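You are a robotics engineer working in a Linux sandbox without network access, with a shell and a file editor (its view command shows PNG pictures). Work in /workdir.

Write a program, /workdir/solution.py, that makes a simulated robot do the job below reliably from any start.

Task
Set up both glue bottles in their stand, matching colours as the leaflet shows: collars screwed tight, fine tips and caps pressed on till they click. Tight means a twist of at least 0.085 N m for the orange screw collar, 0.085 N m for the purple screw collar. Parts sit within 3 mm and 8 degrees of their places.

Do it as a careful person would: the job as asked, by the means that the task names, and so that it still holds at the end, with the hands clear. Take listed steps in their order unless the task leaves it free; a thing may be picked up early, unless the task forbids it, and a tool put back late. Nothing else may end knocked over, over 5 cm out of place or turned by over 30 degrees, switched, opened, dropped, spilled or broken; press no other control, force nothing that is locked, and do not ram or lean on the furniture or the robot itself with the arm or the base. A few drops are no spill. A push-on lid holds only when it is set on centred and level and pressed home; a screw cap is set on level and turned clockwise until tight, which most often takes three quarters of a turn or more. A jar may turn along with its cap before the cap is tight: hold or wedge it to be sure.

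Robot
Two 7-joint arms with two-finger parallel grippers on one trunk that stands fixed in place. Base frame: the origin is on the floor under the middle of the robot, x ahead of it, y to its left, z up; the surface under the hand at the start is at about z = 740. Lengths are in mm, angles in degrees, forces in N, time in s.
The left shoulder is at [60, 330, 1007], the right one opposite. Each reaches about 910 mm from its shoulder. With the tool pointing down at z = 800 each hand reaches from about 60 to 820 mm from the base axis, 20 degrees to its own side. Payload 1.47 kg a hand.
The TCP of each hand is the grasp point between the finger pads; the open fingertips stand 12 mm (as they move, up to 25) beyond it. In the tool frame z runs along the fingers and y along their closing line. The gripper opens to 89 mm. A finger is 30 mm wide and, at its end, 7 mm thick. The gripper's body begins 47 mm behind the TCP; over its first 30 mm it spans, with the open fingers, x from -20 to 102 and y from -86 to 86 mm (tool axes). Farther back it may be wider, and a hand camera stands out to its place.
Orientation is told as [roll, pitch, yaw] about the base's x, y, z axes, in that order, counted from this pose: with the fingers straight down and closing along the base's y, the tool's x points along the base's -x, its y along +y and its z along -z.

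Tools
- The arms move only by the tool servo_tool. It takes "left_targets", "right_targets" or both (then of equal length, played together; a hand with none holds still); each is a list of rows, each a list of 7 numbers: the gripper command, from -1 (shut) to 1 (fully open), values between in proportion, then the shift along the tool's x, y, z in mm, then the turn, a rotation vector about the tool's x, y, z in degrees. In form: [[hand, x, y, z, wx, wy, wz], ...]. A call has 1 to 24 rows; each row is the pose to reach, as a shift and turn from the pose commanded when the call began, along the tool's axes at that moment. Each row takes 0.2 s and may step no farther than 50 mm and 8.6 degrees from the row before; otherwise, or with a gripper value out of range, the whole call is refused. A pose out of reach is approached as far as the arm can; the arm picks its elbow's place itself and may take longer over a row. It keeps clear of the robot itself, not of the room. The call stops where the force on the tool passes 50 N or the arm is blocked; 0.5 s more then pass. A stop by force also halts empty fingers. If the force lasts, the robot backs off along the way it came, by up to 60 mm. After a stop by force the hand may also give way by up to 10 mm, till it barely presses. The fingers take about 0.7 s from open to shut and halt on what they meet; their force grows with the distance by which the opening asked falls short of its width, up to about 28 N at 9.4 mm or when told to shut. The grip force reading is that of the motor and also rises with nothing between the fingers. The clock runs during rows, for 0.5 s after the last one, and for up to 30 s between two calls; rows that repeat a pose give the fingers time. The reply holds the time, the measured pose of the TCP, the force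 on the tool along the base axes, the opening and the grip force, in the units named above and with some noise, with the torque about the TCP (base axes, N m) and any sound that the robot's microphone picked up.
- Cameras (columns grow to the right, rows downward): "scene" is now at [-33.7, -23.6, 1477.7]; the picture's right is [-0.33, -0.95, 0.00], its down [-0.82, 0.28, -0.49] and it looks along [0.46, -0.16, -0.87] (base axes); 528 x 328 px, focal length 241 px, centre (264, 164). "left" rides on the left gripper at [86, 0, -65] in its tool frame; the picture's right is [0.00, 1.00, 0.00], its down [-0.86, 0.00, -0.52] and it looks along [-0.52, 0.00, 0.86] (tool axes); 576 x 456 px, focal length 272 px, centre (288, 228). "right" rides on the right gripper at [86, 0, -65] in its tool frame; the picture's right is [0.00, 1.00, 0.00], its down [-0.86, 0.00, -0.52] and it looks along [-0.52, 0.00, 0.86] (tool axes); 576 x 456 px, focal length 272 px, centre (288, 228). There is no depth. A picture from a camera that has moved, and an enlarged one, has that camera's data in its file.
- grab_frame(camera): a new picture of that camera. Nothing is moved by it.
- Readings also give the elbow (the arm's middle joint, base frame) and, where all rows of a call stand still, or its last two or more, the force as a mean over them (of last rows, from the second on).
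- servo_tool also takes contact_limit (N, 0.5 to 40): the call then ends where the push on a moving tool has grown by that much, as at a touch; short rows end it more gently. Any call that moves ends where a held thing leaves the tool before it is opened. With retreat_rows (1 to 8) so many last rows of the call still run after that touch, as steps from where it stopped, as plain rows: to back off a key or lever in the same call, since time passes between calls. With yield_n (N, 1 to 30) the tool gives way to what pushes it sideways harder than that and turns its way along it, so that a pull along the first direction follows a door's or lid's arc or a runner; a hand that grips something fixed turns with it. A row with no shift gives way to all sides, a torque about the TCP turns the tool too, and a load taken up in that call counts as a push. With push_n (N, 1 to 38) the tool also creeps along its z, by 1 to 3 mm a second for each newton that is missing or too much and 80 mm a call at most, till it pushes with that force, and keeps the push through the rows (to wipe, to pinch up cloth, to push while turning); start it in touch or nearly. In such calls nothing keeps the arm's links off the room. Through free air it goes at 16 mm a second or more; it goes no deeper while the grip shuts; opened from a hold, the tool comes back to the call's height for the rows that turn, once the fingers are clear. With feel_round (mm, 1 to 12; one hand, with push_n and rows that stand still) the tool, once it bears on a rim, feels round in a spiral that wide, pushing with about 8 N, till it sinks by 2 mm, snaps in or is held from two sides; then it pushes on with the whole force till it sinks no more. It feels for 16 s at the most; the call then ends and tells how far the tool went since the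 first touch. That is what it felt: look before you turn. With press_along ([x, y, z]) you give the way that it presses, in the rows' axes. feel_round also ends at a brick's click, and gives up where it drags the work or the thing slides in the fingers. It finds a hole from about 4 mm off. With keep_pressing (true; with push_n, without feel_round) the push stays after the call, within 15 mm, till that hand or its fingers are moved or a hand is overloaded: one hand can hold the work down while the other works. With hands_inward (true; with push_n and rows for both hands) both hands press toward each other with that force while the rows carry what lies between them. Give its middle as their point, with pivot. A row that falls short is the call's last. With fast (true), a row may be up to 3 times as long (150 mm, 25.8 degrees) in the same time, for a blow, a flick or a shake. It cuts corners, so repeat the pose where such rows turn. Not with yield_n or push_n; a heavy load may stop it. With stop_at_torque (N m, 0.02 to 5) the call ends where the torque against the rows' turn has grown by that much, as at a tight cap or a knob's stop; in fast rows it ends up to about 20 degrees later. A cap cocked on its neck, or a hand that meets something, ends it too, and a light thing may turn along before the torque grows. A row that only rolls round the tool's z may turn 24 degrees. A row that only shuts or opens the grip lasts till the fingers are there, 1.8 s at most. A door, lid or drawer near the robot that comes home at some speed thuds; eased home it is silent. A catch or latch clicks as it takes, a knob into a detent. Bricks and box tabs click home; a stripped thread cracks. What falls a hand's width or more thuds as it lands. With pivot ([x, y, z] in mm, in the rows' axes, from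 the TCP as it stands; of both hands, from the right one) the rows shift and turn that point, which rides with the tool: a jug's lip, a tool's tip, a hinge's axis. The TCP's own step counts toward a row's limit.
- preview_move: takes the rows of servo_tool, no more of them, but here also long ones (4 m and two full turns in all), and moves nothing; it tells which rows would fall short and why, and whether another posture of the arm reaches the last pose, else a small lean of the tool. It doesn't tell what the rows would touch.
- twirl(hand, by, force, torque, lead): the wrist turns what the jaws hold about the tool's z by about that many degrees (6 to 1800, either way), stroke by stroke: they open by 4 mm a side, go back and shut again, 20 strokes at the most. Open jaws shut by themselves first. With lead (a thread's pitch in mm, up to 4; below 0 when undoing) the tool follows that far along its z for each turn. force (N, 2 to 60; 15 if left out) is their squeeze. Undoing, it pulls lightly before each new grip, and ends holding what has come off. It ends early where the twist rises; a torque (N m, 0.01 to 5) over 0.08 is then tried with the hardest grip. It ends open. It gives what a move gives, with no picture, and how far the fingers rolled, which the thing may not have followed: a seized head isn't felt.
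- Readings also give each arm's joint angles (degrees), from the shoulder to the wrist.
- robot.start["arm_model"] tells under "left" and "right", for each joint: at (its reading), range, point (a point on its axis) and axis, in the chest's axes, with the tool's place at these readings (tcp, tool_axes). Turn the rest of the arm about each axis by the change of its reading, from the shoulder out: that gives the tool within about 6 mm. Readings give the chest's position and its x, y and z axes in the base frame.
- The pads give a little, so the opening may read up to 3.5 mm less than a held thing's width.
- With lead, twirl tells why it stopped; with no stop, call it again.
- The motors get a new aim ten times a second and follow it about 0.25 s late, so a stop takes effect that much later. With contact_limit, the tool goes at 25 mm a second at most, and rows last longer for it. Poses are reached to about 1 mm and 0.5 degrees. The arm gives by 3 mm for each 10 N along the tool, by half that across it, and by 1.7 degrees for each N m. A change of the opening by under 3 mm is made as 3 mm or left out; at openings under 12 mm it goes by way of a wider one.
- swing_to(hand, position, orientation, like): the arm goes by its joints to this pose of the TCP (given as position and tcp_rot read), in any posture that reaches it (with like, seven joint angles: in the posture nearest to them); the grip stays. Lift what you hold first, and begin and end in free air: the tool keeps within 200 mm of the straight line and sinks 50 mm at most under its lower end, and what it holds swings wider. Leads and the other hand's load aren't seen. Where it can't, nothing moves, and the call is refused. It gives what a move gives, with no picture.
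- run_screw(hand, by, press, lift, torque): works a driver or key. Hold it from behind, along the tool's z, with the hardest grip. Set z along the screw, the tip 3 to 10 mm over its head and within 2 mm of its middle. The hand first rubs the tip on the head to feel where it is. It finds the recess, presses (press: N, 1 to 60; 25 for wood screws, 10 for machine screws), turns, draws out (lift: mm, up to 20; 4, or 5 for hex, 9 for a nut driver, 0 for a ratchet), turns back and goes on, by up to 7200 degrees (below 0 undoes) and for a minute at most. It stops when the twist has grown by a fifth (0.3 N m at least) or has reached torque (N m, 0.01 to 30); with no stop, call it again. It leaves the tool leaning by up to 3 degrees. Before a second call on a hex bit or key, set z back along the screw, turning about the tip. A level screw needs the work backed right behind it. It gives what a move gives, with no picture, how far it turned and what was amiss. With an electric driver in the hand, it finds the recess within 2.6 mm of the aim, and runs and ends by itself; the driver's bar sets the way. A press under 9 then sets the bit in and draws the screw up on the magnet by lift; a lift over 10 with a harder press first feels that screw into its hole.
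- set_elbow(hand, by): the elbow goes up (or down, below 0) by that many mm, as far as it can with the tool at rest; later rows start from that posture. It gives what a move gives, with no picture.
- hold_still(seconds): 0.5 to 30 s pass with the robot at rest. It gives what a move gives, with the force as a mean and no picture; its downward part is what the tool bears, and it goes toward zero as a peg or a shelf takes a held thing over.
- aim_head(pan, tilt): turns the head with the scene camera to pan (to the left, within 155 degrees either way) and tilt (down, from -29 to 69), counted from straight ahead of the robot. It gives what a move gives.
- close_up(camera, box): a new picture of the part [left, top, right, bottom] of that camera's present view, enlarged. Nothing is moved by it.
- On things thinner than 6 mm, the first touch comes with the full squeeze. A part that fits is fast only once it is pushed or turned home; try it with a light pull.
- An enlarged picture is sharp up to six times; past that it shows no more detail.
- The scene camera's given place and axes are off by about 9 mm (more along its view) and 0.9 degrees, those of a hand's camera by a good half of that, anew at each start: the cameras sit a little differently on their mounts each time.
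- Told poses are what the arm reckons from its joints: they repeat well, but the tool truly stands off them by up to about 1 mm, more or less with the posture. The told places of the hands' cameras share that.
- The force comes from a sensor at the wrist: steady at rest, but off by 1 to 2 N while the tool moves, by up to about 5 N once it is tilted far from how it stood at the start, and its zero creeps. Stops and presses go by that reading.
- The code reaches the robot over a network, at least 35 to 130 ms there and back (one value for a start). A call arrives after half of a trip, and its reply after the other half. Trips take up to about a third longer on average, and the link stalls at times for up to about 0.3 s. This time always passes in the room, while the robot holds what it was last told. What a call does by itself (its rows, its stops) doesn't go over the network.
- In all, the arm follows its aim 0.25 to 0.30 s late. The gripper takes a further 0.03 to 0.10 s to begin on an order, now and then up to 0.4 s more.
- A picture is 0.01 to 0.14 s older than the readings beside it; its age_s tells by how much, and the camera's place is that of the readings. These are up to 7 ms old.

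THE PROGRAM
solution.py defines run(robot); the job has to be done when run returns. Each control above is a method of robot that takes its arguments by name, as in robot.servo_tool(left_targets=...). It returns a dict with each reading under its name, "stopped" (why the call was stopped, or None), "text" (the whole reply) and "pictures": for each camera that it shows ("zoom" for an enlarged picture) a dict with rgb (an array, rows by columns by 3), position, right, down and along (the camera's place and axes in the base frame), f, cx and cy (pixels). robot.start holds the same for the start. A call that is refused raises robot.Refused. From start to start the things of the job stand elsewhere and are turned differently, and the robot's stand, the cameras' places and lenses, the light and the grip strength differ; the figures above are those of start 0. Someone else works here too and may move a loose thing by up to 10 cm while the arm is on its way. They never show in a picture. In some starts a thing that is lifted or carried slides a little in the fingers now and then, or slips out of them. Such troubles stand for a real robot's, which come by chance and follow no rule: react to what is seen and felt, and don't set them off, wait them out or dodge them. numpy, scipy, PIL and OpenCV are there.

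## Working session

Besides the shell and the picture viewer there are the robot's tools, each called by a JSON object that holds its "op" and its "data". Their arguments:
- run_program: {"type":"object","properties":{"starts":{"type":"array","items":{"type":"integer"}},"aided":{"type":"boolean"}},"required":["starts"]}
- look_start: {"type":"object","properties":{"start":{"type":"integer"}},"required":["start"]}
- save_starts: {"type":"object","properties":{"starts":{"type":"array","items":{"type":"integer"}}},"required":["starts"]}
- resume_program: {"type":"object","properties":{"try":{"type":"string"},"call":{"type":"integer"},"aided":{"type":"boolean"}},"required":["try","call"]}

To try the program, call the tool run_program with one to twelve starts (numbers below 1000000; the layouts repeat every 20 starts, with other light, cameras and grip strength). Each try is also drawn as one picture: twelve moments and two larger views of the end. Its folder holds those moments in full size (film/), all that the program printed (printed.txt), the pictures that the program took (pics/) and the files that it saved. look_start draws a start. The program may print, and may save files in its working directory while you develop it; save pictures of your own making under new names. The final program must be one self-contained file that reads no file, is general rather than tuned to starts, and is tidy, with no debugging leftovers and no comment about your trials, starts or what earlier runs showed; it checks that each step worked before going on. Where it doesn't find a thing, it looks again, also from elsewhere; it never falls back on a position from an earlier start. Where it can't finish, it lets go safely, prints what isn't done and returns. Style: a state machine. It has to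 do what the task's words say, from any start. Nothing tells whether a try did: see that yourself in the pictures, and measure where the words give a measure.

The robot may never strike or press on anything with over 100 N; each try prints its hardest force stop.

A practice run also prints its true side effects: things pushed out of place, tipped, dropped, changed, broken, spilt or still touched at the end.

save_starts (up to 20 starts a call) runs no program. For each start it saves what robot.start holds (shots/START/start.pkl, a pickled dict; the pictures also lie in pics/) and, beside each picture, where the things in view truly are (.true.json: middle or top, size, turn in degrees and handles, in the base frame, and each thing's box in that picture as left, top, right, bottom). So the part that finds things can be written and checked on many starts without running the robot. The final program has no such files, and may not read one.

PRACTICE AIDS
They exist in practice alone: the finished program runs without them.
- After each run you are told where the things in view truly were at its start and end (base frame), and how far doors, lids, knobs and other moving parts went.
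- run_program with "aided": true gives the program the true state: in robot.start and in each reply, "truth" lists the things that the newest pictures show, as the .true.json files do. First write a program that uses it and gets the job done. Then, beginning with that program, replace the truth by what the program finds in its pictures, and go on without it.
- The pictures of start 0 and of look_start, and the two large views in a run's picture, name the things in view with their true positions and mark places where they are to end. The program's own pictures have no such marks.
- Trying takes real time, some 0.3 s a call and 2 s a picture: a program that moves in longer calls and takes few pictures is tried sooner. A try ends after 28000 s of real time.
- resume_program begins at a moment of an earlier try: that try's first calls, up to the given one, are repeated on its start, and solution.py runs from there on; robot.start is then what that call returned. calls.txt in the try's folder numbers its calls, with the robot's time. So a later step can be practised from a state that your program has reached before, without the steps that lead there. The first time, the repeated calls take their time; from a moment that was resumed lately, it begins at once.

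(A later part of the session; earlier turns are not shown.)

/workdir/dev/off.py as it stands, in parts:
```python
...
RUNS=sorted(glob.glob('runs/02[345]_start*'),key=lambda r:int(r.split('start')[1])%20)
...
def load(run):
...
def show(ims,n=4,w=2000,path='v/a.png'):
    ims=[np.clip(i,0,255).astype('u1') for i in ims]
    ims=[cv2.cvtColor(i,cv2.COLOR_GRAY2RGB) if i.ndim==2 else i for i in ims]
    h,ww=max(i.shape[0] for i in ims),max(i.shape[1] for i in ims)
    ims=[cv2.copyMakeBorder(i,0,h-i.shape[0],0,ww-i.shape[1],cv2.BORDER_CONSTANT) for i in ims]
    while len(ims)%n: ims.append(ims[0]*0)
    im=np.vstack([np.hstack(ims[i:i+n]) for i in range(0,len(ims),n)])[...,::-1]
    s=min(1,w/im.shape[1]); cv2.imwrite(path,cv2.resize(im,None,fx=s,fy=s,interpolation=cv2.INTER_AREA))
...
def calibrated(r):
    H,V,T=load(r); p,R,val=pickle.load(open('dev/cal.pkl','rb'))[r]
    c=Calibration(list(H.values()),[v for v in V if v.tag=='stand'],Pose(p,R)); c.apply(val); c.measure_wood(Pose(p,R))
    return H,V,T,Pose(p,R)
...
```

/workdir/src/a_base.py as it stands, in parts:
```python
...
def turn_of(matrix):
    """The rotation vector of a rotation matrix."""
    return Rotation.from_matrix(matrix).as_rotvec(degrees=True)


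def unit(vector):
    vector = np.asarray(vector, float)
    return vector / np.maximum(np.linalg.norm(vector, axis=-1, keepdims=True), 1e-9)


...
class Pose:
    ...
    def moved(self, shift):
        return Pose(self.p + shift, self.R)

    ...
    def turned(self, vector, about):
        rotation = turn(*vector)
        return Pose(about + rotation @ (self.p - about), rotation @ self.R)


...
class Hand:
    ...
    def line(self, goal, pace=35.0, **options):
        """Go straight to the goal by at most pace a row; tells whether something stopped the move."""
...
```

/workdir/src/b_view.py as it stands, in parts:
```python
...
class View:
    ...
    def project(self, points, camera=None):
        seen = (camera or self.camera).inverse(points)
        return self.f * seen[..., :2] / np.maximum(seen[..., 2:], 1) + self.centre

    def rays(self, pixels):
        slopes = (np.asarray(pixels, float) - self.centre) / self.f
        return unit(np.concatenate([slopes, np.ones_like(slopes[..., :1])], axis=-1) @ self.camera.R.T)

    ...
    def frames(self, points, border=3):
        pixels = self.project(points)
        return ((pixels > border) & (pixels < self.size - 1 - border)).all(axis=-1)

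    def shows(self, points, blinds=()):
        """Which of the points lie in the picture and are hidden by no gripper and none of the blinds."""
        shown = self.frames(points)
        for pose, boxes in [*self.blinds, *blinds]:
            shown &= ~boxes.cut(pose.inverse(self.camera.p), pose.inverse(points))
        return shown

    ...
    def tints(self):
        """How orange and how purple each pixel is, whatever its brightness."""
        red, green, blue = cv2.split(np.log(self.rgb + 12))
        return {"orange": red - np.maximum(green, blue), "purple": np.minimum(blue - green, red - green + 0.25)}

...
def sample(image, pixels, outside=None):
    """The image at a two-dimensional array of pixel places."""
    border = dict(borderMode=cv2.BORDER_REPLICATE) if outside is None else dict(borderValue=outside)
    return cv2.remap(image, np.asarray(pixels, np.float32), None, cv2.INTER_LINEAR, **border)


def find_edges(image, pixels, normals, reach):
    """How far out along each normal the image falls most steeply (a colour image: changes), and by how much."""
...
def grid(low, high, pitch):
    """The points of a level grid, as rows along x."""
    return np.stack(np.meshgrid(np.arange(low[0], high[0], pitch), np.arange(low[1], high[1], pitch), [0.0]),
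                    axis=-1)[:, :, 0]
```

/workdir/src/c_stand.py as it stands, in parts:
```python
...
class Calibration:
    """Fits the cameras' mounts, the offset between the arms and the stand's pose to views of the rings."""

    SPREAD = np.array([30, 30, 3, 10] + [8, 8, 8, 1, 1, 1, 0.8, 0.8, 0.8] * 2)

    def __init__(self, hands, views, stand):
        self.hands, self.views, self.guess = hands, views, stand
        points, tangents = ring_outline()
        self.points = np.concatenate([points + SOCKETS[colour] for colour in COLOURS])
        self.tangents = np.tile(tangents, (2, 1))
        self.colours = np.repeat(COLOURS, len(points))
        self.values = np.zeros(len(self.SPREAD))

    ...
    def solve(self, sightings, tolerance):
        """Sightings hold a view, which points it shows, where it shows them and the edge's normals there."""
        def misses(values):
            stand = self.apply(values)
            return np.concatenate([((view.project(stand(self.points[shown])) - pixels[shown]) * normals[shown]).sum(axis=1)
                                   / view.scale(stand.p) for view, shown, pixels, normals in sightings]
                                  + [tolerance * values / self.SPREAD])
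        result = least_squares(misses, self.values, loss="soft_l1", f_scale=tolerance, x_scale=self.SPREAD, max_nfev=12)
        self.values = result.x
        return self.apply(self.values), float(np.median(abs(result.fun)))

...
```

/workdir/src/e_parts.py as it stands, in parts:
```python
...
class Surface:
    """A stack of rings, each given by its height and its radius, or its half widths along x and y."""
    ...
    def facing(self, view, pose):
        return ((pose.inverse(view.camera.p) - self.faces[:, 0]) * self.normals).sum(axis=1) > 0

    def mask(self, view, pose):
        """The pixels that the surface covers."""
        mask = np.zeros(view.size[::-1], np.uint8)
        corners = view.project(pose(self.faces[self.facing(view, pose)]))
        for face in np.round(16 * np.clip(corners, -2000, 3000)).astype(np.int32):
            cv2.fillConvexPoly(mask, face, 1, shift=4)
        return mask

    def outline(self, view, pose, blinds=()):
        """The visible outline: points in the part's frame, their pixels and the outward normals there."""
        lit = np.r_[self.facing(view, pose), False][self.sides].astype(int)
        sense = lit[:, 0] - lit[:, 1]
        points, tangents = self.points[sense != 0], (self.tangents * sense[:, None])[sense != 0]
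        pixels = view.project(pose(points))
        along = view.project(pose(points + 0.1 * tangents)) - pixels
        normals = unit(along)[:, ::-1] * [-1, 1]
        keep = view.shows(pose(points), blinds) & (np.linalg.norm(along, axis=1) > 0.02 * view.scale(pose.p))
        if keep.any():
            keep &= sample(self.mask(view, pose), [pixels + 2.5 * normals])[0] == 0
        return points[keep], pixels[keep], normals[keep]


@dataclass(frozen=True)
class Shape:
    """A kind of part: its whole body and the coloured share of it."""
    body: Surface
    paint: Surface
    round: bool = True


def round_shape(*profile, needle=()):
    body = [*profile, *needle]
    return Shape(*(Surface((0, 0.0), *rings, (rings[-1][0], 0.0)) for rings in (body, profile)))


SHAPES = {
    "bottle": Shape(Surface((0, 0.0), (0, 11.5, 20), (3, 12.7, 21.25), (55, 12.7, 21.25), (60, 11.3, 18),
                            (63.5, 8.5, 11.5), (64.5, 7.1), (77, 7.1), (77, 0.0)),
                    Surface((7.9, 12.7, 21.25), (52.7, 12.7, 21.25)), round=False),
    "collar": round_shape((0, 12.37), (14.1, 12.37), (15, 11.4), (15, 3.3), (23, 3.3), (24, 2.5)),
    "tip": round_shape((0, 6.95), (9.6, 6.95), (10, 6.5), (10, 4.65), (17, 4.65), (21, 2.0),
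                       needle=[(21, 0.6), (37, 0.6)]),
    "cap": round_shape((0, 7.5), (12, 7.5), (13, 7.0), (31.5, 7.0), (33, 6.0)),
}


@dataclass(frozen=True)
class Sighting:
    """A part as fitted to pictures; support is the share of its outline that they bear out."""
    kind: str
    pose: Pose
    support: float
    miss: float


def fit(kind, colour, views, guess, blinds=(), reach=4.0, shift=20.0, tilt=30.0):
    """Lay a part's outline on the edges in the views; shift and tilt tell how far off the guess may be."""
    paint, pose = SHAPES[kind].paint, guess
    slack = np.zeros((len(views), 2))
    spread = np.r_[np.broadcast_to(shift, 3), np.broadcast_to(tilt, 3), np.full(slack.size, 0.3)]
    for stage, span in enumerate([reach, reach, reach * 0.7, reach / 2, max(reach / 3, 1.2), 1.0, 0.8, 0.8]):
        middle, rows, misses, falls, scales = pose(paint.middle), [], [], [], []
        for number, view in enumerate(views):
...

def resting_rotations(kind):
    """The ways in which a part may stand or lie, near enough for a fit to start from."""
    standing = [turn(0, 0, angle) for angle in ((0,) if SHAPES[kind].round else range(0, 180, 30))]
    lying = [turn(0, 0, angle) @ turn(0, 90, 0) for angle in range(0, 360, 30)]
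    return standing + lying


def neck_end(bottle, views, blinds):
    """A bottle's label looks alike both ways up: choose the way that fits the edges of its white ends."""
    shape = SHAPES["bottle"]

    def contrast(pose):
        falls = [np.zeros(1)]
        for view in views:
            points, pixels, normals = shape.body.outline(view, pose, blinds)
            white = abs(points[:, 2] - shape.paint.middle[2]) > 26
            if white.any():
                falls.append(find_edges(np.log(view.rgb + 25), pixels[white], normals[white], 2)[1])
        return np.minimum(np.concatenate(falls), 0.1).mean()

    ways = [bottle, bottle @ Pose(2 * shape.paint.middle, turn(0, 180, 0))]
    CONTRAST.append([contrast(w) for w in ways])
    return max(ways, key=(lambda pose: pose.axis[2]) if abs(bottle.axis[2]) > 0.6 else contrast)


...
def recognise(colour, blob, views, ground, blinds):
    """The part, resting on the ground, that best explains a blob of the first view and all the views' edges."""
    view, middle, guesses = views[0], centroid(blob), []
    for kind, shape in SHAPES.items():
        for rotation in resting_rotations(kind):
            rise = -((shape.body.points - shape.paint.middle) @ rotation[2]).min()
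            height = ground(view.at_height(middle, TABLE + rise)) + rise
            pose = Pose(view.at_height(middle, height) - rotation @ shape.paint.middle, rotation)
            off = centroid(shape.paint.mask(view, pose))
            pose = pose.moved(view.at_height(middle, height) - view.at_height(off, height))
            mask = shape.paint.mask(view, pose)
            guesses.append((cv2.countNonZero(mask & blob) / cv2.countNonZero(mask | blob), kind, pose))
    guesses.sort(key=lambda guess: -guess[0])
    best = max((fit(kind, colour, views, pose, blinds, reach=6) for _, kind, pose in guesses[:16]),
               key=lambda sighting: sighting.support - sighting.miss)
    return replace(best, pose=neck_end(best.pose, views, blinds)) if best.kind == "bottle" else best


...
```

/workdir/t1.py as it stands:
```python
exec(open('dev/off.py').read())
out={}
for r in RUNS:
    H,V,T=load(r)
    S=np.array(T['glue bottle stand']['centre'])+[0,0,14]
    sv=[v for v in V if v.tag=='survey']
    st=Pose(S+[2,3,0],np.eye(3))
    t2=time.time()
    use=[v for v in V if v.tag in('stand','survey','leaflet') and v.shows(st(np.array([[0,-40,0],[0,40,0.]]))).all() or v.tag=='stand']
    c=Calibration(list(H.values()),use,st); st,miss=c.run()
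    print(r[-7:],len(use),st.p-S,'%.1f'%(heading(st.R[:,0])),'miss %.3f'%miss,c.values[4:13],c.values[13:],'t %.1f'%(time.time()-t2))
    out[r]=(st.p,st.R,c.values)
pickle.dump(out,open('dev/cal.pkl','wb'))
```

```bash
cd /workdir; for f in 3 4 5; do echo "#### e$f"; cat dev/e$f.py; done; cut -c1-250 runs/019_start0/printed.txt | tail -32
```

```text
#### e3
def run(robot):
    g=Rig(robot); h='left'
    g.swing(h,[430,0,900],down(90)); p0=np.array([430,0,900.]); R=down(90)
    c=np.zeros(3); out=[]
    def go(rows,**k):
        nonlocal c
        g.call('servo_tool',left_targets=[[1,*map(float,r),0,0,0] for r in rows],**k); c=c+rows[-1]
        return np.r_[R.T@(g.pose(h)[0]-p0)-c, rv(R.T@g.pose(h)[1])]
    for ax in (0,1):
        e=np.eye(3)[ax]
        print('ramp',ax)
        for i in range(12): print(' ',go([e*.25]),g.last['left_joint angles'])
        print('hop',ax)
        for i in range(8): print(' ',go([e*.25+[0,0,-4],e*.25]))
        print('slow hop',ax)
        for i in range(5): print(' ',go([e*.25+[0,0,-6]]+[e*.25+[0,0,-z] for z in (5,4,3,2,1,0)]))
    print('limit')
    for i in range(6): print(' ',go([np.array([0,0,z]) for z in (1,2,3)],contact_limit=4))
#### e4
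def run(robot):
    g=Rig(robot); g.g['left']=-1
    try: go(g)
    finally: g.save()
def tr(g,word):
    r=g.call('grab_frame',camera='scene')
    for t in r['truth']:
        if word in t['name']: print('   T',t['name'],t['centre'],t['yaw'],t['tilt'],t['foot_top_z'])
def go(g):
    h='left'; P=[430,-30,835]
    R=rot([-4.6,0,0])@down(90)
    off=np.array([3.25,0,27.1])
    N=np.array([430.3,-28.9,832])
    g.move(h,g.pose(h)[0]+[0,0,6])
    g.exact(h,N+[0,0,4]-R@off,R); g.show(h,'over')
    g.move(h,N+[0,0,-14]-R@off,R,step=1.5,contact_limit=4); g.show(h,'down'); print('mouth',g.pose(h)[0]+R@off)
    g.shot('right',P,35,tag='collar side')
    g.call('servo_tool',left_targets=[[-1,0,0,0,0,0,0]]*6,push_n=5); g.show(h,'push'); print('mouth',g.pose(h)[0]+R@off)
    z=(g.pose(h)[0]+R@off)[2]
    g.grip(h,36); g.show(h,'open')
    g.shot('right',P,35,tag='collar side'); tr(g,'orange')
    g.exact(h,np.array([N[0],N[1],z+25+3]),down(90))
    for i in range(4):
        g.call('twirl',hand=h,by=360,lead=3,torque=.12,force=15); g.show(h,'twirl')
        g.shot('right',P,35,tag='collar side'); tr(g,'orange')
#### e5
def run(robot):
    g=Rig(robot); g.g['left']=-.2
    try: go(g)
    finally: g.save()
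def tr(g,word):
    r=g.call('grab_frame',camera='scene')
    for t in r['truth']:
        if word in t['name']: print('   T',t['name'],t['centre'],t['yaw'],t['tilt'],t['foot_top_z'])
def go(g):
    h='left'; P=[430,-30,835]
    g.move(h,R=down(230))
    g.exact(h,np.array([430.2,-28.5,824+29]),down(270))
    g.grip(h,0); g.show(h,'shut')
    for i in range(40):
        r=g.call('servo_tool',left_targets=[[-1,0,0,.035,0,0,7]],stop_at_torque=.1); L=g.last
        print(i,L['left_tcp_rot'][2],L['left_position'],L['left_ft_force'],L['left_torque'],r['stopped'],r.get('sound'))
        if abs(L['left_torque'][2])>.13 or r['stopped']: break
    g.show(h)
    g.shot('right',P,35,tag='collar side'); tr(g,'orange')
2 above right t 379.1 [430.0, -31.8, 883.0] [-0.5, -0.1, 90.2] F [0.1, 0.1, 0.2] T [-0.02, 0.01, 0.0] gap 8.8 gf 28.0 q [19.2, 7.1, 20.2, 123.7, -3.5, 49.3, 131.3] None []
4 step0 right t 380.2 [429.9, -31.6, 881.0] [0.0, -0.3, 89.7] F [0.4, 0.1, 0.4] T [0.01, 0.05, 0.0] gap 8.8 gf 27.9 q [19.1, 7.5, 20.1, 123.5, -3.1, 49.3, 131.4] None []
5 step1 right t 381.2 [430.4, -31.4, 880.3] [0.0, 0.0, 90.3] F [0.0, 0.8, 3.7] T [0.0, 0.03, 0.0] gap 8.8 gf 27.5 q [19.2, 7.7, 20.1, 123.3, -3.6, 49.5, 131.2] None []
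7 step2 right t 382.2 [430.2, -31.7, 879.6] [-0.4, -0.2, 89.8] F [0.1, 0.8, 6.3] T [0.0, 0.02, 0.0] gap 8.8 gf 27.6 q [19.2, 7.5, 20.1, 123.8, -3.5, 48.8, 131.7] None []
8 step3 right t 383.2 [430.5, -31.9, 879.1] [-0.5, -0.3, 89.8] F [-0.1, 0.9, 9.1] T [0.02, 0.04, 0.0] gap 8.8 gf 28.2 q [19.2, 7.5, 20.1, 124.0, -3.5, 48.5, 131.6] None []
10 step4 right t 384.3 [430.1, -31.8, 878.6] [-0.3, 0.1, 89.8] F [0.1, 0.9, 11.7] T [0.0, -0.01, 0.0] gap 8.8 gf 28.5 q [19.3, 7.7, 20.1, 123.6, -3.8, 49.0, 131.9] None []
11 step5 right t 385.2 [430.6, -31.7, 878.2] [-0.4, -0.1, 90.4] F [-0.5, 0.7, 16.3] T [-0.07, -0.01, 0.0] gap 8.8 gf 27.9 q [19.2, 7.7, 20.1, 123.8, -3.7, 48.6, 131.2] None []
13 step6 right t 386.3 [430.6, -31.9, 878.1] [-0.1, -0.1, 90.0] F [-0.5, 0.6, 19.2] T [0.0, -0.04, 0.01] gap 8.8 gf 27.7 q [19.2, 7.9, 20.1, 123.6, -3.5, 48.9, 131.4] None []
14 step7 right t 387.3 [430.8, -31.7, 877.0] [-0.2, -0.2, 89.9] F [-0.4, 0.1, 20.7] T [0.0, 0.0, 0.0] gap 8.8 gf 28.1 q [19.2, 8.0, 20.0, 123.7, -3.6, 48.7, 131.5] None []
16 step8 right t 388.3 [430.5, -31.7, 876.8] [-0.3, -0.2, 89.9] F [-0.5, -0.4, 23.7] T [0.04, -0.04, 0.0] gap 8.8 gf 28.1 q [19.2, 7.9, 20.0, 123.9, -3.6, 48.3, 131.5] None []
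17 step9 right t 389.3 [429.8, -32.0, 875.1] [-0.4, -0.3, 89.9] F [0.1, 0.0, 25.2] T [0.01, -0.03, -0.01] gap 8.8 gf 27.9 q [19.2, 7.8, 20.0, 124.3, -3.6, 47.9, 131.6] None []
19 step10 right t 390.4 [430.4, -32.2, 873.9] [-0.4, -0.1, 89.9] F [-0.3, 0.1, 27.7] T [0.01, 0.0, 0.0] gap 8.8 gf 28.0 q [19.3, 8.1, 20.0, 124.1, -3.9, 48.0, 131.8] None []
20 step11 right t 391.4 [429.9, -32.1, 869.7] [0.2, 0.1, 90.0] F [0.6, 0.5, 25.3] T [0.0, -0.04, 0.0] gap 8.8 gf 28.3 q [19.3, 8.8, 19.9, 123.8, -3.9, 48.1, 131.7] None ['heard: snap']
22 step12 right t 392.4 [429.8, -31.8, 869.6] [0.1, 0.0, 89.9] F [0.4, -0.1, 28.3] T [-0.02, -0.03, 0.0] gap 8.8 gf 28.0 q [19.4, 8.8, 19.9, 123.9, -3.9, 48.0, 131.8] None []
23 step13 right t 393.6 [430.0, -31.8, 869.5] [0.0, -0.1, 90.0] F [0.2, 0.0, 31.5] T [0.02, -0.01, 0.01] gap 8.8 gf 28.2 q [19.3, 8.8, 19.9, 124.1, -3.9, 47.7, 131.7] None []
   T [('orange label', [430.0, -30.0, 793.0], -99.0, 0), ('orange screw', [430.0, -30.0, 831.0], -23.0, 0), ('orange fine ', [430.0, -30.0, 854.0], 72.0, 0)]
   T [('orange label', [430.0, -30.0, 793.0], -98.0, 0), ('orange screw', [430.0, -30.0, 832.0], -23.0, 0), ('orange fine ', [430.0, -30.0, 854.0], 72.0, 0)]
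```

```bash
cd /workdir; cut -c1-230 runs/021_start0/printed.txt | sed 's/q \[.*\] None/ /' | tail -16; cut -c1-400 runs/013_start0/printed.txt | sed 's/q \[[^]]*\]/ /' | tail -22;  cut -c1-330 runs/014_start0/printed.txt | sed 's/q \[[^]]*\]/ /' | head -40; python3 - <<'EOF'
import pickle
d=pickle.load(open('shots/0/start.pkl','rb')); print(d['arm_model']['left']['range'], d['arm_model']['right']['range'])
EOF
```

```text
1 above left t 445.2 [430.1, -30.1, 897.3] [0.0, 0.2, -89.9] F [-0.1, 0.6, -0.4] T [-0.11, 0.02, 0.0] gap 14.8 gf 28.0   []
3 step0 left t 446.3 [430.4, -30.1, 895.0] [0.0, 0.2, -89.8] F [-0.1, 0.5, -0.6] T [-0.08, 0.01, 0.01] gap 14.8 gf 27.8   []
4 step1 left t 447.3 [430.3, -30.0, 892.1] [-0.1, -0.3, -90.3] F [-0.2, 0.3, 0.0] T [-0.05, -0.01, 0.01] gap 14.8 gf 27.7   []
5 step2 left t 448.3 [430.5, -29.7, 889.4] [0.0, 0.2, -89.8] F [-0.1, 0.5, -0.3] T [-0.09, 0.01, 0.01] gap 14.8 gf 27.9   []
7 step3 left t 449.3 [430.5, -29.5, 886.9] [0.0, 0.2, -89.8] F [-0.1, 0.2, -0.3] T [-0.05, 0.0, 0.01] gap 14.8 gf 28.0   []
8 step4 left t 450.3 [430.1, -30.4, 885.0] [-0.2, -0.2, -90.3] F [-0.1, 0.5, -0.1] T [-0.08, -0.01, 0.01] gap 14.8 gf 28.4   []
9 step5 left t 451.3 [430.4, -29.9, 884.6] [0.0, -0.4, -90.3] F [0.1, 0.5, 3.7] T [-0.05, 0.03, 0.01] gap 14.8 gf 27.7   []
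11 step6 left t 452.4 [430.5, -30.6, 884.7] [0.5, 0.0, -89.9] F [-0.7, 1.2, 7.4] T [-0.05, 0.01, 0.01] gap 14.8 gf 27.6   []
12 step7 left t 453.4 [430.9, -30.6, 884.6] [0.4, -0.1, -89.9] F [-0.6, 1.5, 10.5] T [-0.05, 0.04, 0.01] gap 14.8 gf 27.8   []
13 step8 left t 454.4 [431.2, -30.5, 883.1] [0.0, 0.0, -90.0] F [-0.6, 1.8, 13.9] T [-0.01, 0.04, 0.01] gap 14.8 gf 28.2   ['heard: snap']
{}
   T [('orange label', [431.0, -31.0, 793.0], -98.0, 0), ('orange fine ', [431.0, -31.0, 854.0], 73.0, 0), ('orange tall ', [431.0, -31.0, 862.0], -90.0, 0)]
   T [('orange label', [430.0, -31.0, 793.0], -98.0, 0), ('orange fine ', [430.0, -31.0, 854.0], 72.0, 0), ('orange tall ', [430.0, -31.0, 862.0], -90.0, 0)]
   T [('orange label', [430.0, -29.0, 794.0], -103.0, 1), ('orange screw', [430.0, -29.0, 832.0], -19.0, 1), ('glue bottle ', [430.0, -69.0, 763.0], -90.0, 0)]
(138.2, 0.14) 
   T [('orange label', [430.0, -29.0, 794.0], -103.0, 1), ('orange screw', [430.0, -29.0, 832.0], -23.0, 1), ('glue bottle ', [430.0, -69.0, 763.0], -90.0, 0)]
(134.4, 0.16) 
   T [('orange label', [430.0, -29.0, 794.0], -104.0, 1), ('orange screw', [430.0, -28.0, 832.0], -27.0, 1), ('glue bottle ', [430.0, -69.0, 763.0], -90.0, 0)]
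(130.8, 0.38) 
   T [('orange label', [430.0, -30.0, 794.0], -105.0, 1), ('orange screw', [430.0, -29.0, 832.0], -30.0, 1), ('glue bottle ', [430.0, -69.0, 763.0], -91.0, 0)]
(126.6, 0.36) 
   T [('orange label', [430.0, -30.0, 794.0], -105.0, 1), ('orange screw', [430.0, -29.0, 832.0], -30.0, 1), ('glue bottle ', [430.0, -69.0, 763.0], -91.0, 0)]
(122.5, 0.32) 
   T [('orange label', [430.0, -30.0, 794.0], -105.0, 1), ('orange screw', [430.0, -29.0, 832.0], -30.0, 1), ('glue bottle ', [430.0, -69.0, 763.0], -91.0, 0)]
(118.2, 0.26) 
   T [('orange label', [430.0, -30.0, 794.0], -105.0, 1), ('orange screw', [430.0, -30.0, 832.0], -29.0, 1), ('glue bottle ', [430.0, -69.0, 763.0], -91.0, 0)]
(114.3, 0.21) 
   T [('orange label', [430.0, -30.0, 794.0], -105.0, 0), ('orange screw', [430.0, -30.0, 832.0], -29.0, 0), ('glue bottle ', [430.0, -69.0, 763.0], -91.0, 0)]
(110.2, 0.12) 
   T [('orange label', [430.0, -30.0, 794.0], -104.0, 0), ('orange screw', [430.0, -30.0, 832.0], -28.0, 0), ('glue bottle ', [430.0, -69.0, 763.0], -91.0, 0)]
(106.5, 0.24) 
   T [('orange label', [430.0, -30.0, 794.0], -105.0, 0), ('orange screw', [430.0, -30.0, 832.0], -29.0, 0), ('glue bottle ', [430.0, -69.0, 763.0], -91.0, 0)]
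   T [('orange label', [430.0, -30.0, 793.0], -100.0, 0), ('orange screw', [430.0, -30.0, 832.0], -25.0, 0), ('glue bottle ', [430.0, -69.0, 763.0], -91.0, 0)]
93 twirl left t 323.2 [430.3, -28.9, 848.8] [-0.1, 0.0, 98.9] F [-0.1, 0.2, 0.0] T [-0.05, 0.0, 0.0] gap 36.8 gf 0.1   the twist at the wrist rose to the torque asked for ['fingers rolled: 2.0', 'strokes: 2', 'stopped: the twist at the wrist rose to the torque asked for']
   T [('orange label', [430.0, -30.0, 793.0], -100.0, 0), ('orange screw', [430.0, -30.0, 832.0], -24.0, 0), ('glue bottle ', [430.0, -69.0, 763.0], -91.0, 0)]
11 at left t 335.7 [393.5, 118.6, 775.0] [0.0, -0.3, -21.6] F [-0.1, 0.3, -0.2] T [-0.06, 0.0, 0.0] gap 28.0 gf 0.1   None []
[-7.41  0.37 19.34]
12 shut left t 336.7 [393.4, 118.7, 775.1] [0.0, -0.3, -21.8] F [-0.1, 0.2, -0.1] T [-0.05, 0.0, 0.0] gap 12.8 gf 27.7   None []
21 present left t 350.0 [298.5, -0.6, 878.1] [0.3, -45.2, -90.1] F [-0.2, 0.4, -0.3] T [-0.07, -0.02, 0.01] gap 12.8 gf 27.8   None []
23 near right t 353.1 [298.3, -88.7, 938.7] [0.0, -45.2, 89.9] F [0.1, 0.2, 0.2] T [-0.05, 0.0, 0.0] gap 24.4 gf 0.0   None []
every row is in reach
26 near right t 354.0 [298.4, -67.4, 917.1] [0.3, -44.8, 89.8] F [0.5, 0.2, 0.2] T [-0.05, 0.04, 0.05] gap 24.4 gf 0.0   None []
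33 near right t 359.8 [297.7, -52.6, 901.6] [0.1, -45.2, 89.9] F [0.0, 0.3, 0.1] T [-0.04, 0.0, -0.01] gap 24.4 gf 0.0   None []
35 there right t 361.5 [298.6, -45.3, 896.6] [-0.4, -44.6, 90.3] F [0.0, -0.2, 0.1] T [0.01, -0.01, 0.0] gap 24.4 gf 0.2   None []
35  left t 361.5 [298.5, -0.7, 878.2] [0.3, -45.2, -90.1] F [-0.3, 0.1, -0.1] T [-0.03, -0.03, 0.02] gap 12.8 gf 27.8   None []
[298.34 -46.31 895.95]
38 shut right t 362.6 [298.4, -45.8, 896.4] [-0.4, -44.5, 90.3] F [0.1, -1.0, -0.2] T [0.02, -0.01, 0.02] gap 8.8 gf 28.2   None []
38  left t 362.6 [298.6, -0.3, 878.1] [0.2, -45.2, -90.1] F [-0.1, 1.2, 0.1] T [-0.06, 0.0, 0.0] gap 12.8 gf 27.3   None []
39 released right t 363.7 [298.4, -45.6, 896.5] [-0.4, -44.6, 90.3] F [0.3, 0.0, -0.2] T [0.02, 0.03, 0.02] gap 8.8 gf 28.0   None []
   T [('orange label', [430.0, -30.0, 793.0], -100.0, 0), ('orange screw', [430.0, -30.0, 832.0], -24.0, 0), ('orange fine ', [299.0, -32.0, 883.0], 65.0, 45)]
[[-175.0, 175.0], [-116.0, 118.0], [-175.0, 175.0], [-3.0, 181.0], [-175.0, 175.0], [-95.0, 178.0], [-175.0, 175.0]] [[-175.0, 175.0], [-116.0, 118.0], [-175.0, 175.0], [-3.0, 181.0], [-175.0, 175.0], [-95.0, 178.0], [-175.0, 175.0]]
```

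```bash
cd /workdir; cat > t2.py <<'EOF'
exec(open('dev/off.py').read())
acc={}; 
for r in RUNS[1::2]:
    H,V,T,st=calibrated(r)
    for z in (749,758,763):
        G=grid((-190,-310),(130,310),.5)+[0,0,z-777]
        for v in V:
            if v.tag!='survey': continue
            P=st(G); ok=v.frames(P); im=sample(v.rgb,v.project(P),0); ok&=(v.project(P)[...,1]<250)
            a=acc.setdefault(z,[0,0]); a[0]=a[0]+im*ok[...,None]; a[1]=a[1]+ok[...,None]
ims=[]
for z,a in acc.items():
    im=np.ascontiguousarray((a[0]/np.maximum(a[1],1)).astype('u1'))
    for x in range(-180,130,20): cv2.line(im,(2*(x+190),0),(2*(x+190),8 if x%100 else 25),(0,0,255),1)
    for y in range(-300,310,20): cv2.line(im,(0,2*(y+310)),(8 if y%100 else 25,2*(y+310)),(0,0,255),1)
    ims.append(im)
show(ims,3)
EOF
python3 t2.py
```

```text
(no output)
```

View /workdir/v/a.png

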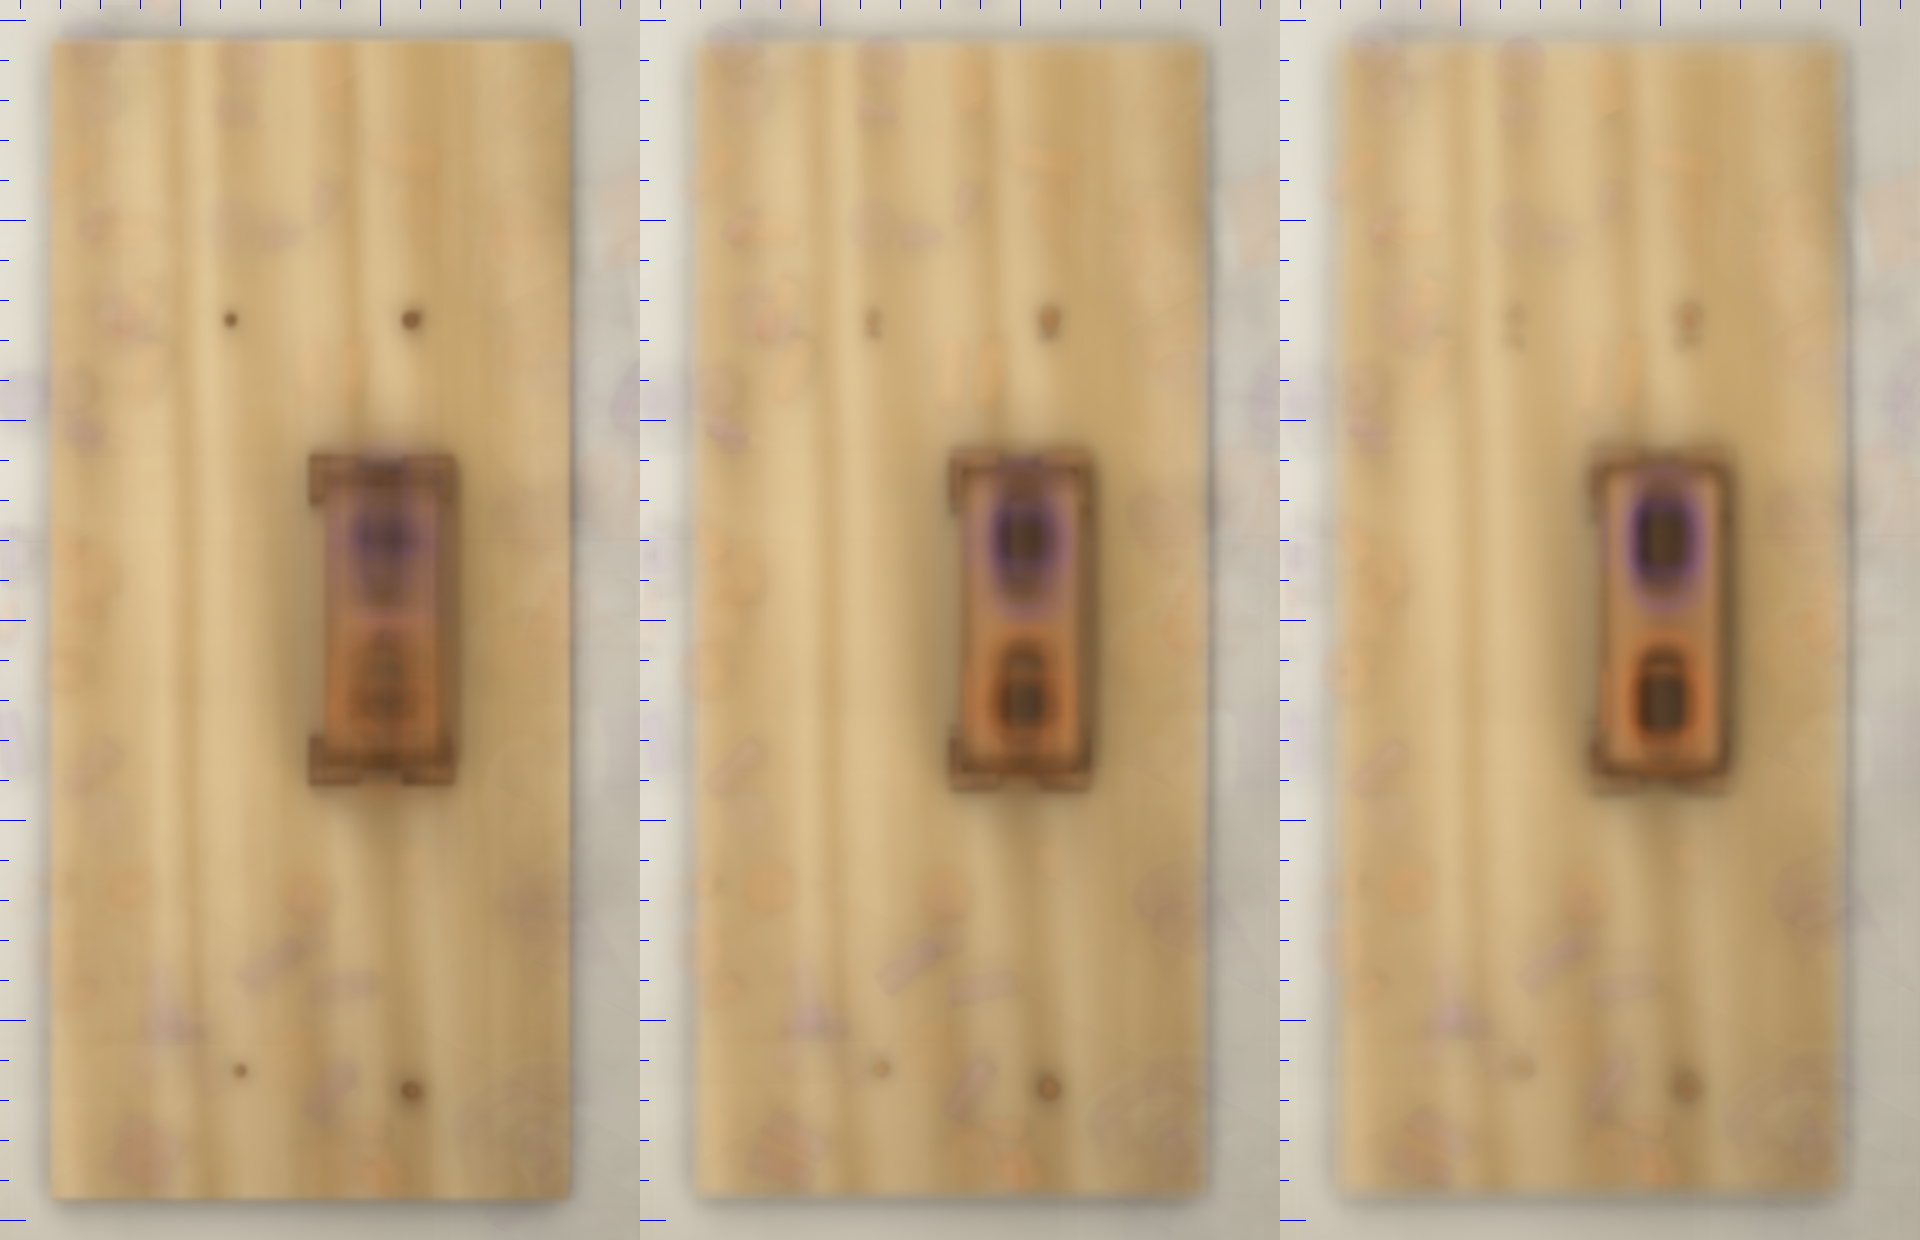

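```bash
cd /workdir; df -h . | tail -1; python3 - <<'EOF'
s=open('src/e_parts.py').read()
a=s.index('    def outline(self'); b=s.index('@dataclass(frozen=True)\nclass Shape')
s=s[:a]+'''    def outline(self, view, pose, blinds=(), covered=0):
        """The outline that is neither hidden nor on covered pixels: points of the part, pixels, outward normals."""
        lit = np.r_[self.facing(view, pose), False][self.sides].astype(int)
        sense = lit[:, 0] - lit[:, 1]
        points, tangents = self.points[sense != 0], (self.tangents * sense[:, None])[sense != 0]
        pixels = view.project(pose(points))
        along = view.project(pose(points + 0.1 * tangents)) - pixels
        normals = unit(along)[:, ::-1] * [-1, 1]
        keep = view.shows(pose(points), blinds) & (np.linalg.norm(along, axis=1) > 0.02 * view.scale(pose.p))
        if keep.any():
            keep &= sample(self.mask(view, pose) | covered, [pixels + 2.5 * normals])[0] == 0
        return points[keep], pixels[keep], normals[keep]


'''+s[b:]
a=s.index('@dataclass(frozen=True)\nclass Shape'); b=s.index('def resting_rotations')
s=s[:a]+'''@dataclass(frozen=True)
class Shape:
    """A kind of part.  Heights are along its axis, from its mouth."""
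    body: Surface
    paint: Surface      # the share of the body that has the part's colour
    side_width: float   # the width that a hand pinches when the part lies
    side_edge: float    # the height up to which that hand covers it
    end_width: float    # the width that a hand grips along the axis
    end_depth: float    # the height down to which that hand covers it
    seat: float         # the height at which it ends on the part below
    entry: float        # how far above its seat it first meets that part
    round: bool = True


def round_surfaces(*profile, needle=()):
    return [Surface((0, 0.0), *rings, (rings[-1][0], 0.0)) for rings in ([*profile, *needle], profile)]


SHAPES = {
    "bottle": Shape(Surface((0, 0.0), (0, 11.5, 20), (3, 12.7, 21.25), (55, 12.7, 21.25), (60, 11.3, 18),
                            (63.5, 8.5, 11.5), (64.5, 7.1), (77, 7.1), (77, 0.0)),
                    Surface((7.9, 12.7, 21.25), (52.7, 12.7, 21.25)),
                    side_width=42.5, side_edge=30, end_width=25.4, end_depth=37, seat=-22, entry=22, round=False),
    "collar": Shape(*round_surfaces((0, 12.37), (14.1, 12.37), (15, 11.4), (15, 3.3), (23, 3.3), (24, 2.5)),
                    side_width=24.7, side_edge=5.5, end_width=24.7, end_depth=3, seat=65, entry=13),
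    "tip": Shape(*round_surfaces((0, 6.95), (9.6, 6.95), (10, 6.5), (10, 4.65), (17, 4.65), (21, 2.0),
                                 needle=[(21, 0.6), (37, 0.6)]),
                 side_width=13.9, side_edge=7.5, end_width=9.3, end_depth=11, seat=15.3, entry=8.7),
    "cap": Shape(*round_surfaces((0, 7.5), (12, 7.5), (13, 7.0), (31.5, 7.0), (33, 6.0)),
                 side_width=15, side_edge=9, end_width=14.5, end_depth=12.8, seat=10, entry=27),
}


@dataclass(frozen=True)
class Sighting:
    """A part as fitted to pictures; support is the share of its outline that they bear out."""
    kind: str
    pose: Pose
    support: float
    miss: float

    @property
    def merit(self):
        return self.support - self.miss


def edge_equations(view, colour, outline, pose, middle, span, fine):
    """For each outline point: how a shift and a turn move it, how far off its edge is, and whether it has one."""
    points, pixels, normals = outline
    scale, tint = view.scale(middle), view.tints[colour]
    offsets = find_edges(view.rgb if fine else tint, pixels, normals, max(span * scale, 2))[0]
    inside, outside = sample(tint, [pixels + (offsets + way * (1.5 + 0.7 * scale))[:, None] * normals for way in (-1, 1)])
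    outward = unit(view.rays(pixels + normals) - view.rays(pixels))
    rows = np.c_[outward, np.radians(np.cross(pose(points) - middle, outward))]
    return rows, offsets / scale, inside - outside > 0.08, np.full(len(points), 1 / scale)


def fit(kind, colour, views, guess, blinds=(), beside=(), reach=4.0, shift=20.0, tilt=30.0):
    """Lay a part's outline on the edges in the views.

    Edges are sought within reach of the guess, which may be off by shift and tilt (along and about the base's
    axes).  Beside lists the surfaces and poses of other things of the same colour.  Each view may slip a little.
    """
    paint, pose = SHAPES[kind].paint, guess
    covers = [sum(surface.mask(view, place) for surface, place in beside) for view in views]
    slips = np.zeros((len(views), 2))
    spread = np.r_[np.broadcast_to(shift, 3), np.broadcast_to(tilt, 3), np.full(slips.size, 0.3)]
    for stage, span in enumerate([reach, reach, reach * 0.7, reach / 2, max(reach / 3, 1.2), 1.0, 0.8, 0.8]):
        middle, equations = pose(paint.middle), []
        for view, covered, slip, own in zip(views, covers, slips, np.eye(len(views))):
            points, pixels, normals = paint.outline(view, pose, blinds, covered)
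            if len(points) > 3:
                outline = points, pixels + view.scale(middle) * slip, normals
                rows, *rest = edge_equations(view, colour, outline, pose, middle, span, stage > 4)
                equations.append((np.c_[rows, np.kron(own, normals)], *rest))
        if not equations:
            return Sighting(kind, guess, 0.0, np.inf)
        rows, misses, real, grain = map(np.concatenate, zip(*equations))
        so_far = np.r_[middle - guess(paint.middle), turn_of(pose.R @ guess.R.T), slips.ravel()]
        step = np.zeros(len(spread))
        for _ in range(4):
            weighted = rows.T * real / (8 * ((span / 4 + 0.3 * grain) ** 2 + (misses - rows @ step) ** 2))
            step = np.linalg.solve(weighted @ rows + np.diag(spread ** -2.0), weighted @ misses - so_far / spread ** 2)
        pose = pose.turned(step[3:6], middle).moved(step[:3])
        slips += step[6:].reshape(-1, 2)
    misses = abs(misses - rows @ step)
    support = (real & (misses < 0.4 + 0.6 * grain)).sum() / max(len(misses), 25)
    return Sighting(kind, pose, float(support), float(np.minimum(misses, 0.6).mean()))


'''+s[b:]
s=s.replace("    CONTRAST.append([contrast(w) for w in ways])\n","")
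s=s.replace("key=lambda sighting: sighting.support - sighting.miss)","key=lambda sighting: sighting.merit)")
s=s.replace("cv2.countNonZero(mask | blob), kind, pose))","max(cv2.countNonZero(mask | blob), 1), kind, pose))")
open('src/e_parts.py','w').write(s)
s=open('src/c_stand.py').read()
s=s.replace("[tolerance * values / self.SPREAD])","[np.tile(tolerance * values / self.SPREAD, self.PRIOR_WEIGHT)])").replace("float(np.median(abs(result.fun)))","float(np.median(abs(result.fun[:-len(self.SPREAD) * self.PRIOR_WEIGHT])))")
s=s.replace("    SPREAD = np.array([30, 30, 3, 10] + [8, 8, 8, 1, 1, 1, 0.8, 0.8, 0.8] * 2)\n","    SPREAD = np.array([30, 30, 0.7, 10] + [8, 8, 8, 1, 1, 1, 0.6, 0.6, 0.6] * 2)\n    PRIOR_WEIGHT = 40\n")
open('src/c_stand.py','w').write(s)
EOF
python3 t1.py | cut -c1-200
```

```text
/dev/vda        252G  2.3G   79G   3% /
_start0 17 [-0.18 -0.07  0.44] -0.1 miss 0.181 [-3.61 -6.26 11.38 -0.22  0.33 -0.14  0.37  0.63 -0.23] [ 3.09 -0.29 -0.33  0.05  0.4   0.35 -0.37 -0.64  0.85] t 1.3
start21 17 [0.38 0.37 0.06] -0.0 miss 0.166 [ 1.14 -1.76 -0.39 -0.46 -0.54 -0.02  0.55  0.09 -0.04] [ 1.22 -2.23 -2.79 -0.06 -0.03 -0.08 -0.55 -0.09  0.09] t 1.2
start22 16 [ 0.01 -0.11  0.39] -0.1 miss 0.107 [ 2.68  1.58 -3.28  0.53 -0.15  0.61  0.05  0.11  0.1 ] [-4.04  0.19  7.05  0.66  0.11 -0.09 -0.05 -0.11  0.16] t 1.2
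start23 17 [-0.07  0.38  0.15] 0.1 miss 0.130 [-2.77 -1.5  -2.76  0.05  0.49 -0.24 -0.09  0.04 -0.09] [ 3.49 -8.54 -1.93  0.07 -0.28  0.37  0.09 -0.04  0.21] t 1.1
start44 17 [ 0.32 -0.42  0.06] -0.1 miss 0.149 [ 9.24 -1.   -4.11 -0.23 -0.24  0.08 -0.86 -0.06 -0.45] [ 2.96  0.44 -2.05  0.48 -0.96  0.26  0.85  0.05  0.54] t 1.2
_start4 17 [0.19 0.93 0.32] 0.2 miss 0.141 [ 7.16  0.78 -7.33  0.94 -0.41  0.57 -0.26 -0.11 -0.24] [ 0.5  -0.13  1.92 -0.29  0.39 -0.41  0.26  0.11  0.64] t 1.1
_start5 17 [-0.06 -0.05 -0.02] 0.1 miss 0.129 [-5.61 -3.29  6.08 -0.52  0.12 -0.46 -0.06 -0.03  0.21] [ 2.11 -6.46 10.89 -0.09  0.21  0.12  0.05  0.03 -0.23] t 1.1
start45 17 [ 0.27 -0.13  0.15] 0.0 miss 0.156 [ 2.8  -0.17  3.19  0.58  0.21 -0.24  0.11  0.    0.24] [ 1.15  5.3  -1.01 -0.25 -0.16 -0.04 -0.11 -0.   -0.11] t 1.2
start26 17 [ 0.98  0.38 -1.18] -0.2 miss 0.327 [-3.63 -2.2   9.74 -0.07 -0.57 -0.07 -0.39 -0.02 -1.91] [-4.99 -1.16  4.06  0.2   0.73  0.36  0.39  0.02  0.13] t 1.2
start27 14 [-0.06  0.32  0.06] 0.0 miss 0.162 [-1.   -1.44 -5.19  0.35  0.2   0.39 -0.2   0.11 -0.19] [ 1.55  2.56  4.48  0.04 -0.43 -0.11  0.2  -0.11  0.24] t 1.0
start28 16 [-0.   -0.14 -0.3 ] 0.1 miss 0.222 [ 1.87  4.56  3.13  0.55  0.19 -0.63  0.42 -0.53 -0.12] [ 3.05 -0.94 -8.29 -0.03 -0.23  0.34 -0.42  0.53 -0.08] t 1.3
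start29 15 [ 0.33 -0.14 -0.25] -0.0 miss 0.210 [-1.17 -1.16  0.65 -0.02  0.62  0.2   0.39 -0.62 -0.06] [ 7.95 -4.41 -8.65  0.22 -0.12  0.37 -0.39  0.62 -0.11] t 1.1
start30 18 [-0.    0.09  0.43] 0.0 miss 0.095 [ 2.41 -0.87 -1.32  0.12 -0.01 -0.24 -0.01 -0.03  0.39] [ 0.29 -5.49  7.17  0.03 -0.13 -0.79  0.01  0.03 -0.06] t 1.3
start31 17 [0.15 0.14 0.  ] -0.0 miss 0.136 [-0.6  -1.86  3.41  0.48  0.58 -0.3  -0.5   0.38 -0.61] [ 4.99  0.46 -3.69 -0.23 -0.3  -0.45  0.5  -0.38  0.61] t 1.3
start32 18 [-0.41  0.37  0.5 ] 0.1 miss 0.287 [-0.46  2.75  3.9   0.37 -0.17 -0.24  0.41 -0.23  0.27] [ 4.19 -3.61 -0.13 -0.13 -0.14  0.17 -0.41  0.23  0.05] t 1.4
start33 16 [ 0.18  0.78 -0.09] 0.1 miss 0.153 [-1.   -1.63 -2.93 -0.06  0.46 -0.29  0.02  0.05 -0.07] [-0.99 -6.52  8.58 -0.03 -0.09 -0.22 -0.02 -0.05  0.  ] t 1.3
start34 15 [-0.28  0.    0.37] 0.1 miss 0.141 [-0.24  0.93  1.54 -0.56 -0.05 -0.2  -0.14 -0.12 -0.18] [-1.21 -0.32 -3.57 -0.73 -0.58  0.05  0.14  0.12  0.56] t 1.1
start35 15 [-0.01  0.89 -0.01] -0.1 miss 0.135 [ 2.73 -2.68  8.22 -0.28  0.21  0.07  0.09  0.65 -0.19] [-5.58 -3.61  3.83  0.4   0.38  0.2  -0.09 -0.66  0.18] t 1.1
start36 17 [-0.2   0.24 -0.14] 0.0 miss 0.157 [-4.38 -3.05  2.31 -0.39 -0.04 -0.2  -0.16 -0.14 -0.28] [ 1.96  0.48 10.76 -0.35  0.04  0.37  0.16  0.14  0.16] t 1.3
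start37 15 [-0.31  0.58 -0.34] -0.0 miss 0.145 [10.8  -1.03 -0.57 -0.14  0.08 -0.78 -0.22  0.01 -0.16] [ 5.31 -3.93 -8.66  0.39 -0.11  0.12  0.22 -0.01 -0.08] t 1.1
start38 18 [0.33 0.   0.12] -0.0 miss 0.184 [ 1.01  2.48 -4.08 -0.15  0.24  0.2   0.14  0.22 -0.1 ] [ 0.64 -1.73 -5.21 -0.19  0.12 -0.32 -0.14 -0.22  0.19] t 1.2
start39 16 [-0.12 -0.26 -0.11] -0.1 miss 0.111 [-3.78 -3.75  8.12 -0.18 -0.17  0.33 -0.41  0.06  0.03] [-0.34  1.89  2.75 -0.38 -0.21  0.28  0.4  -0.06 -0.12] t 1.2
```

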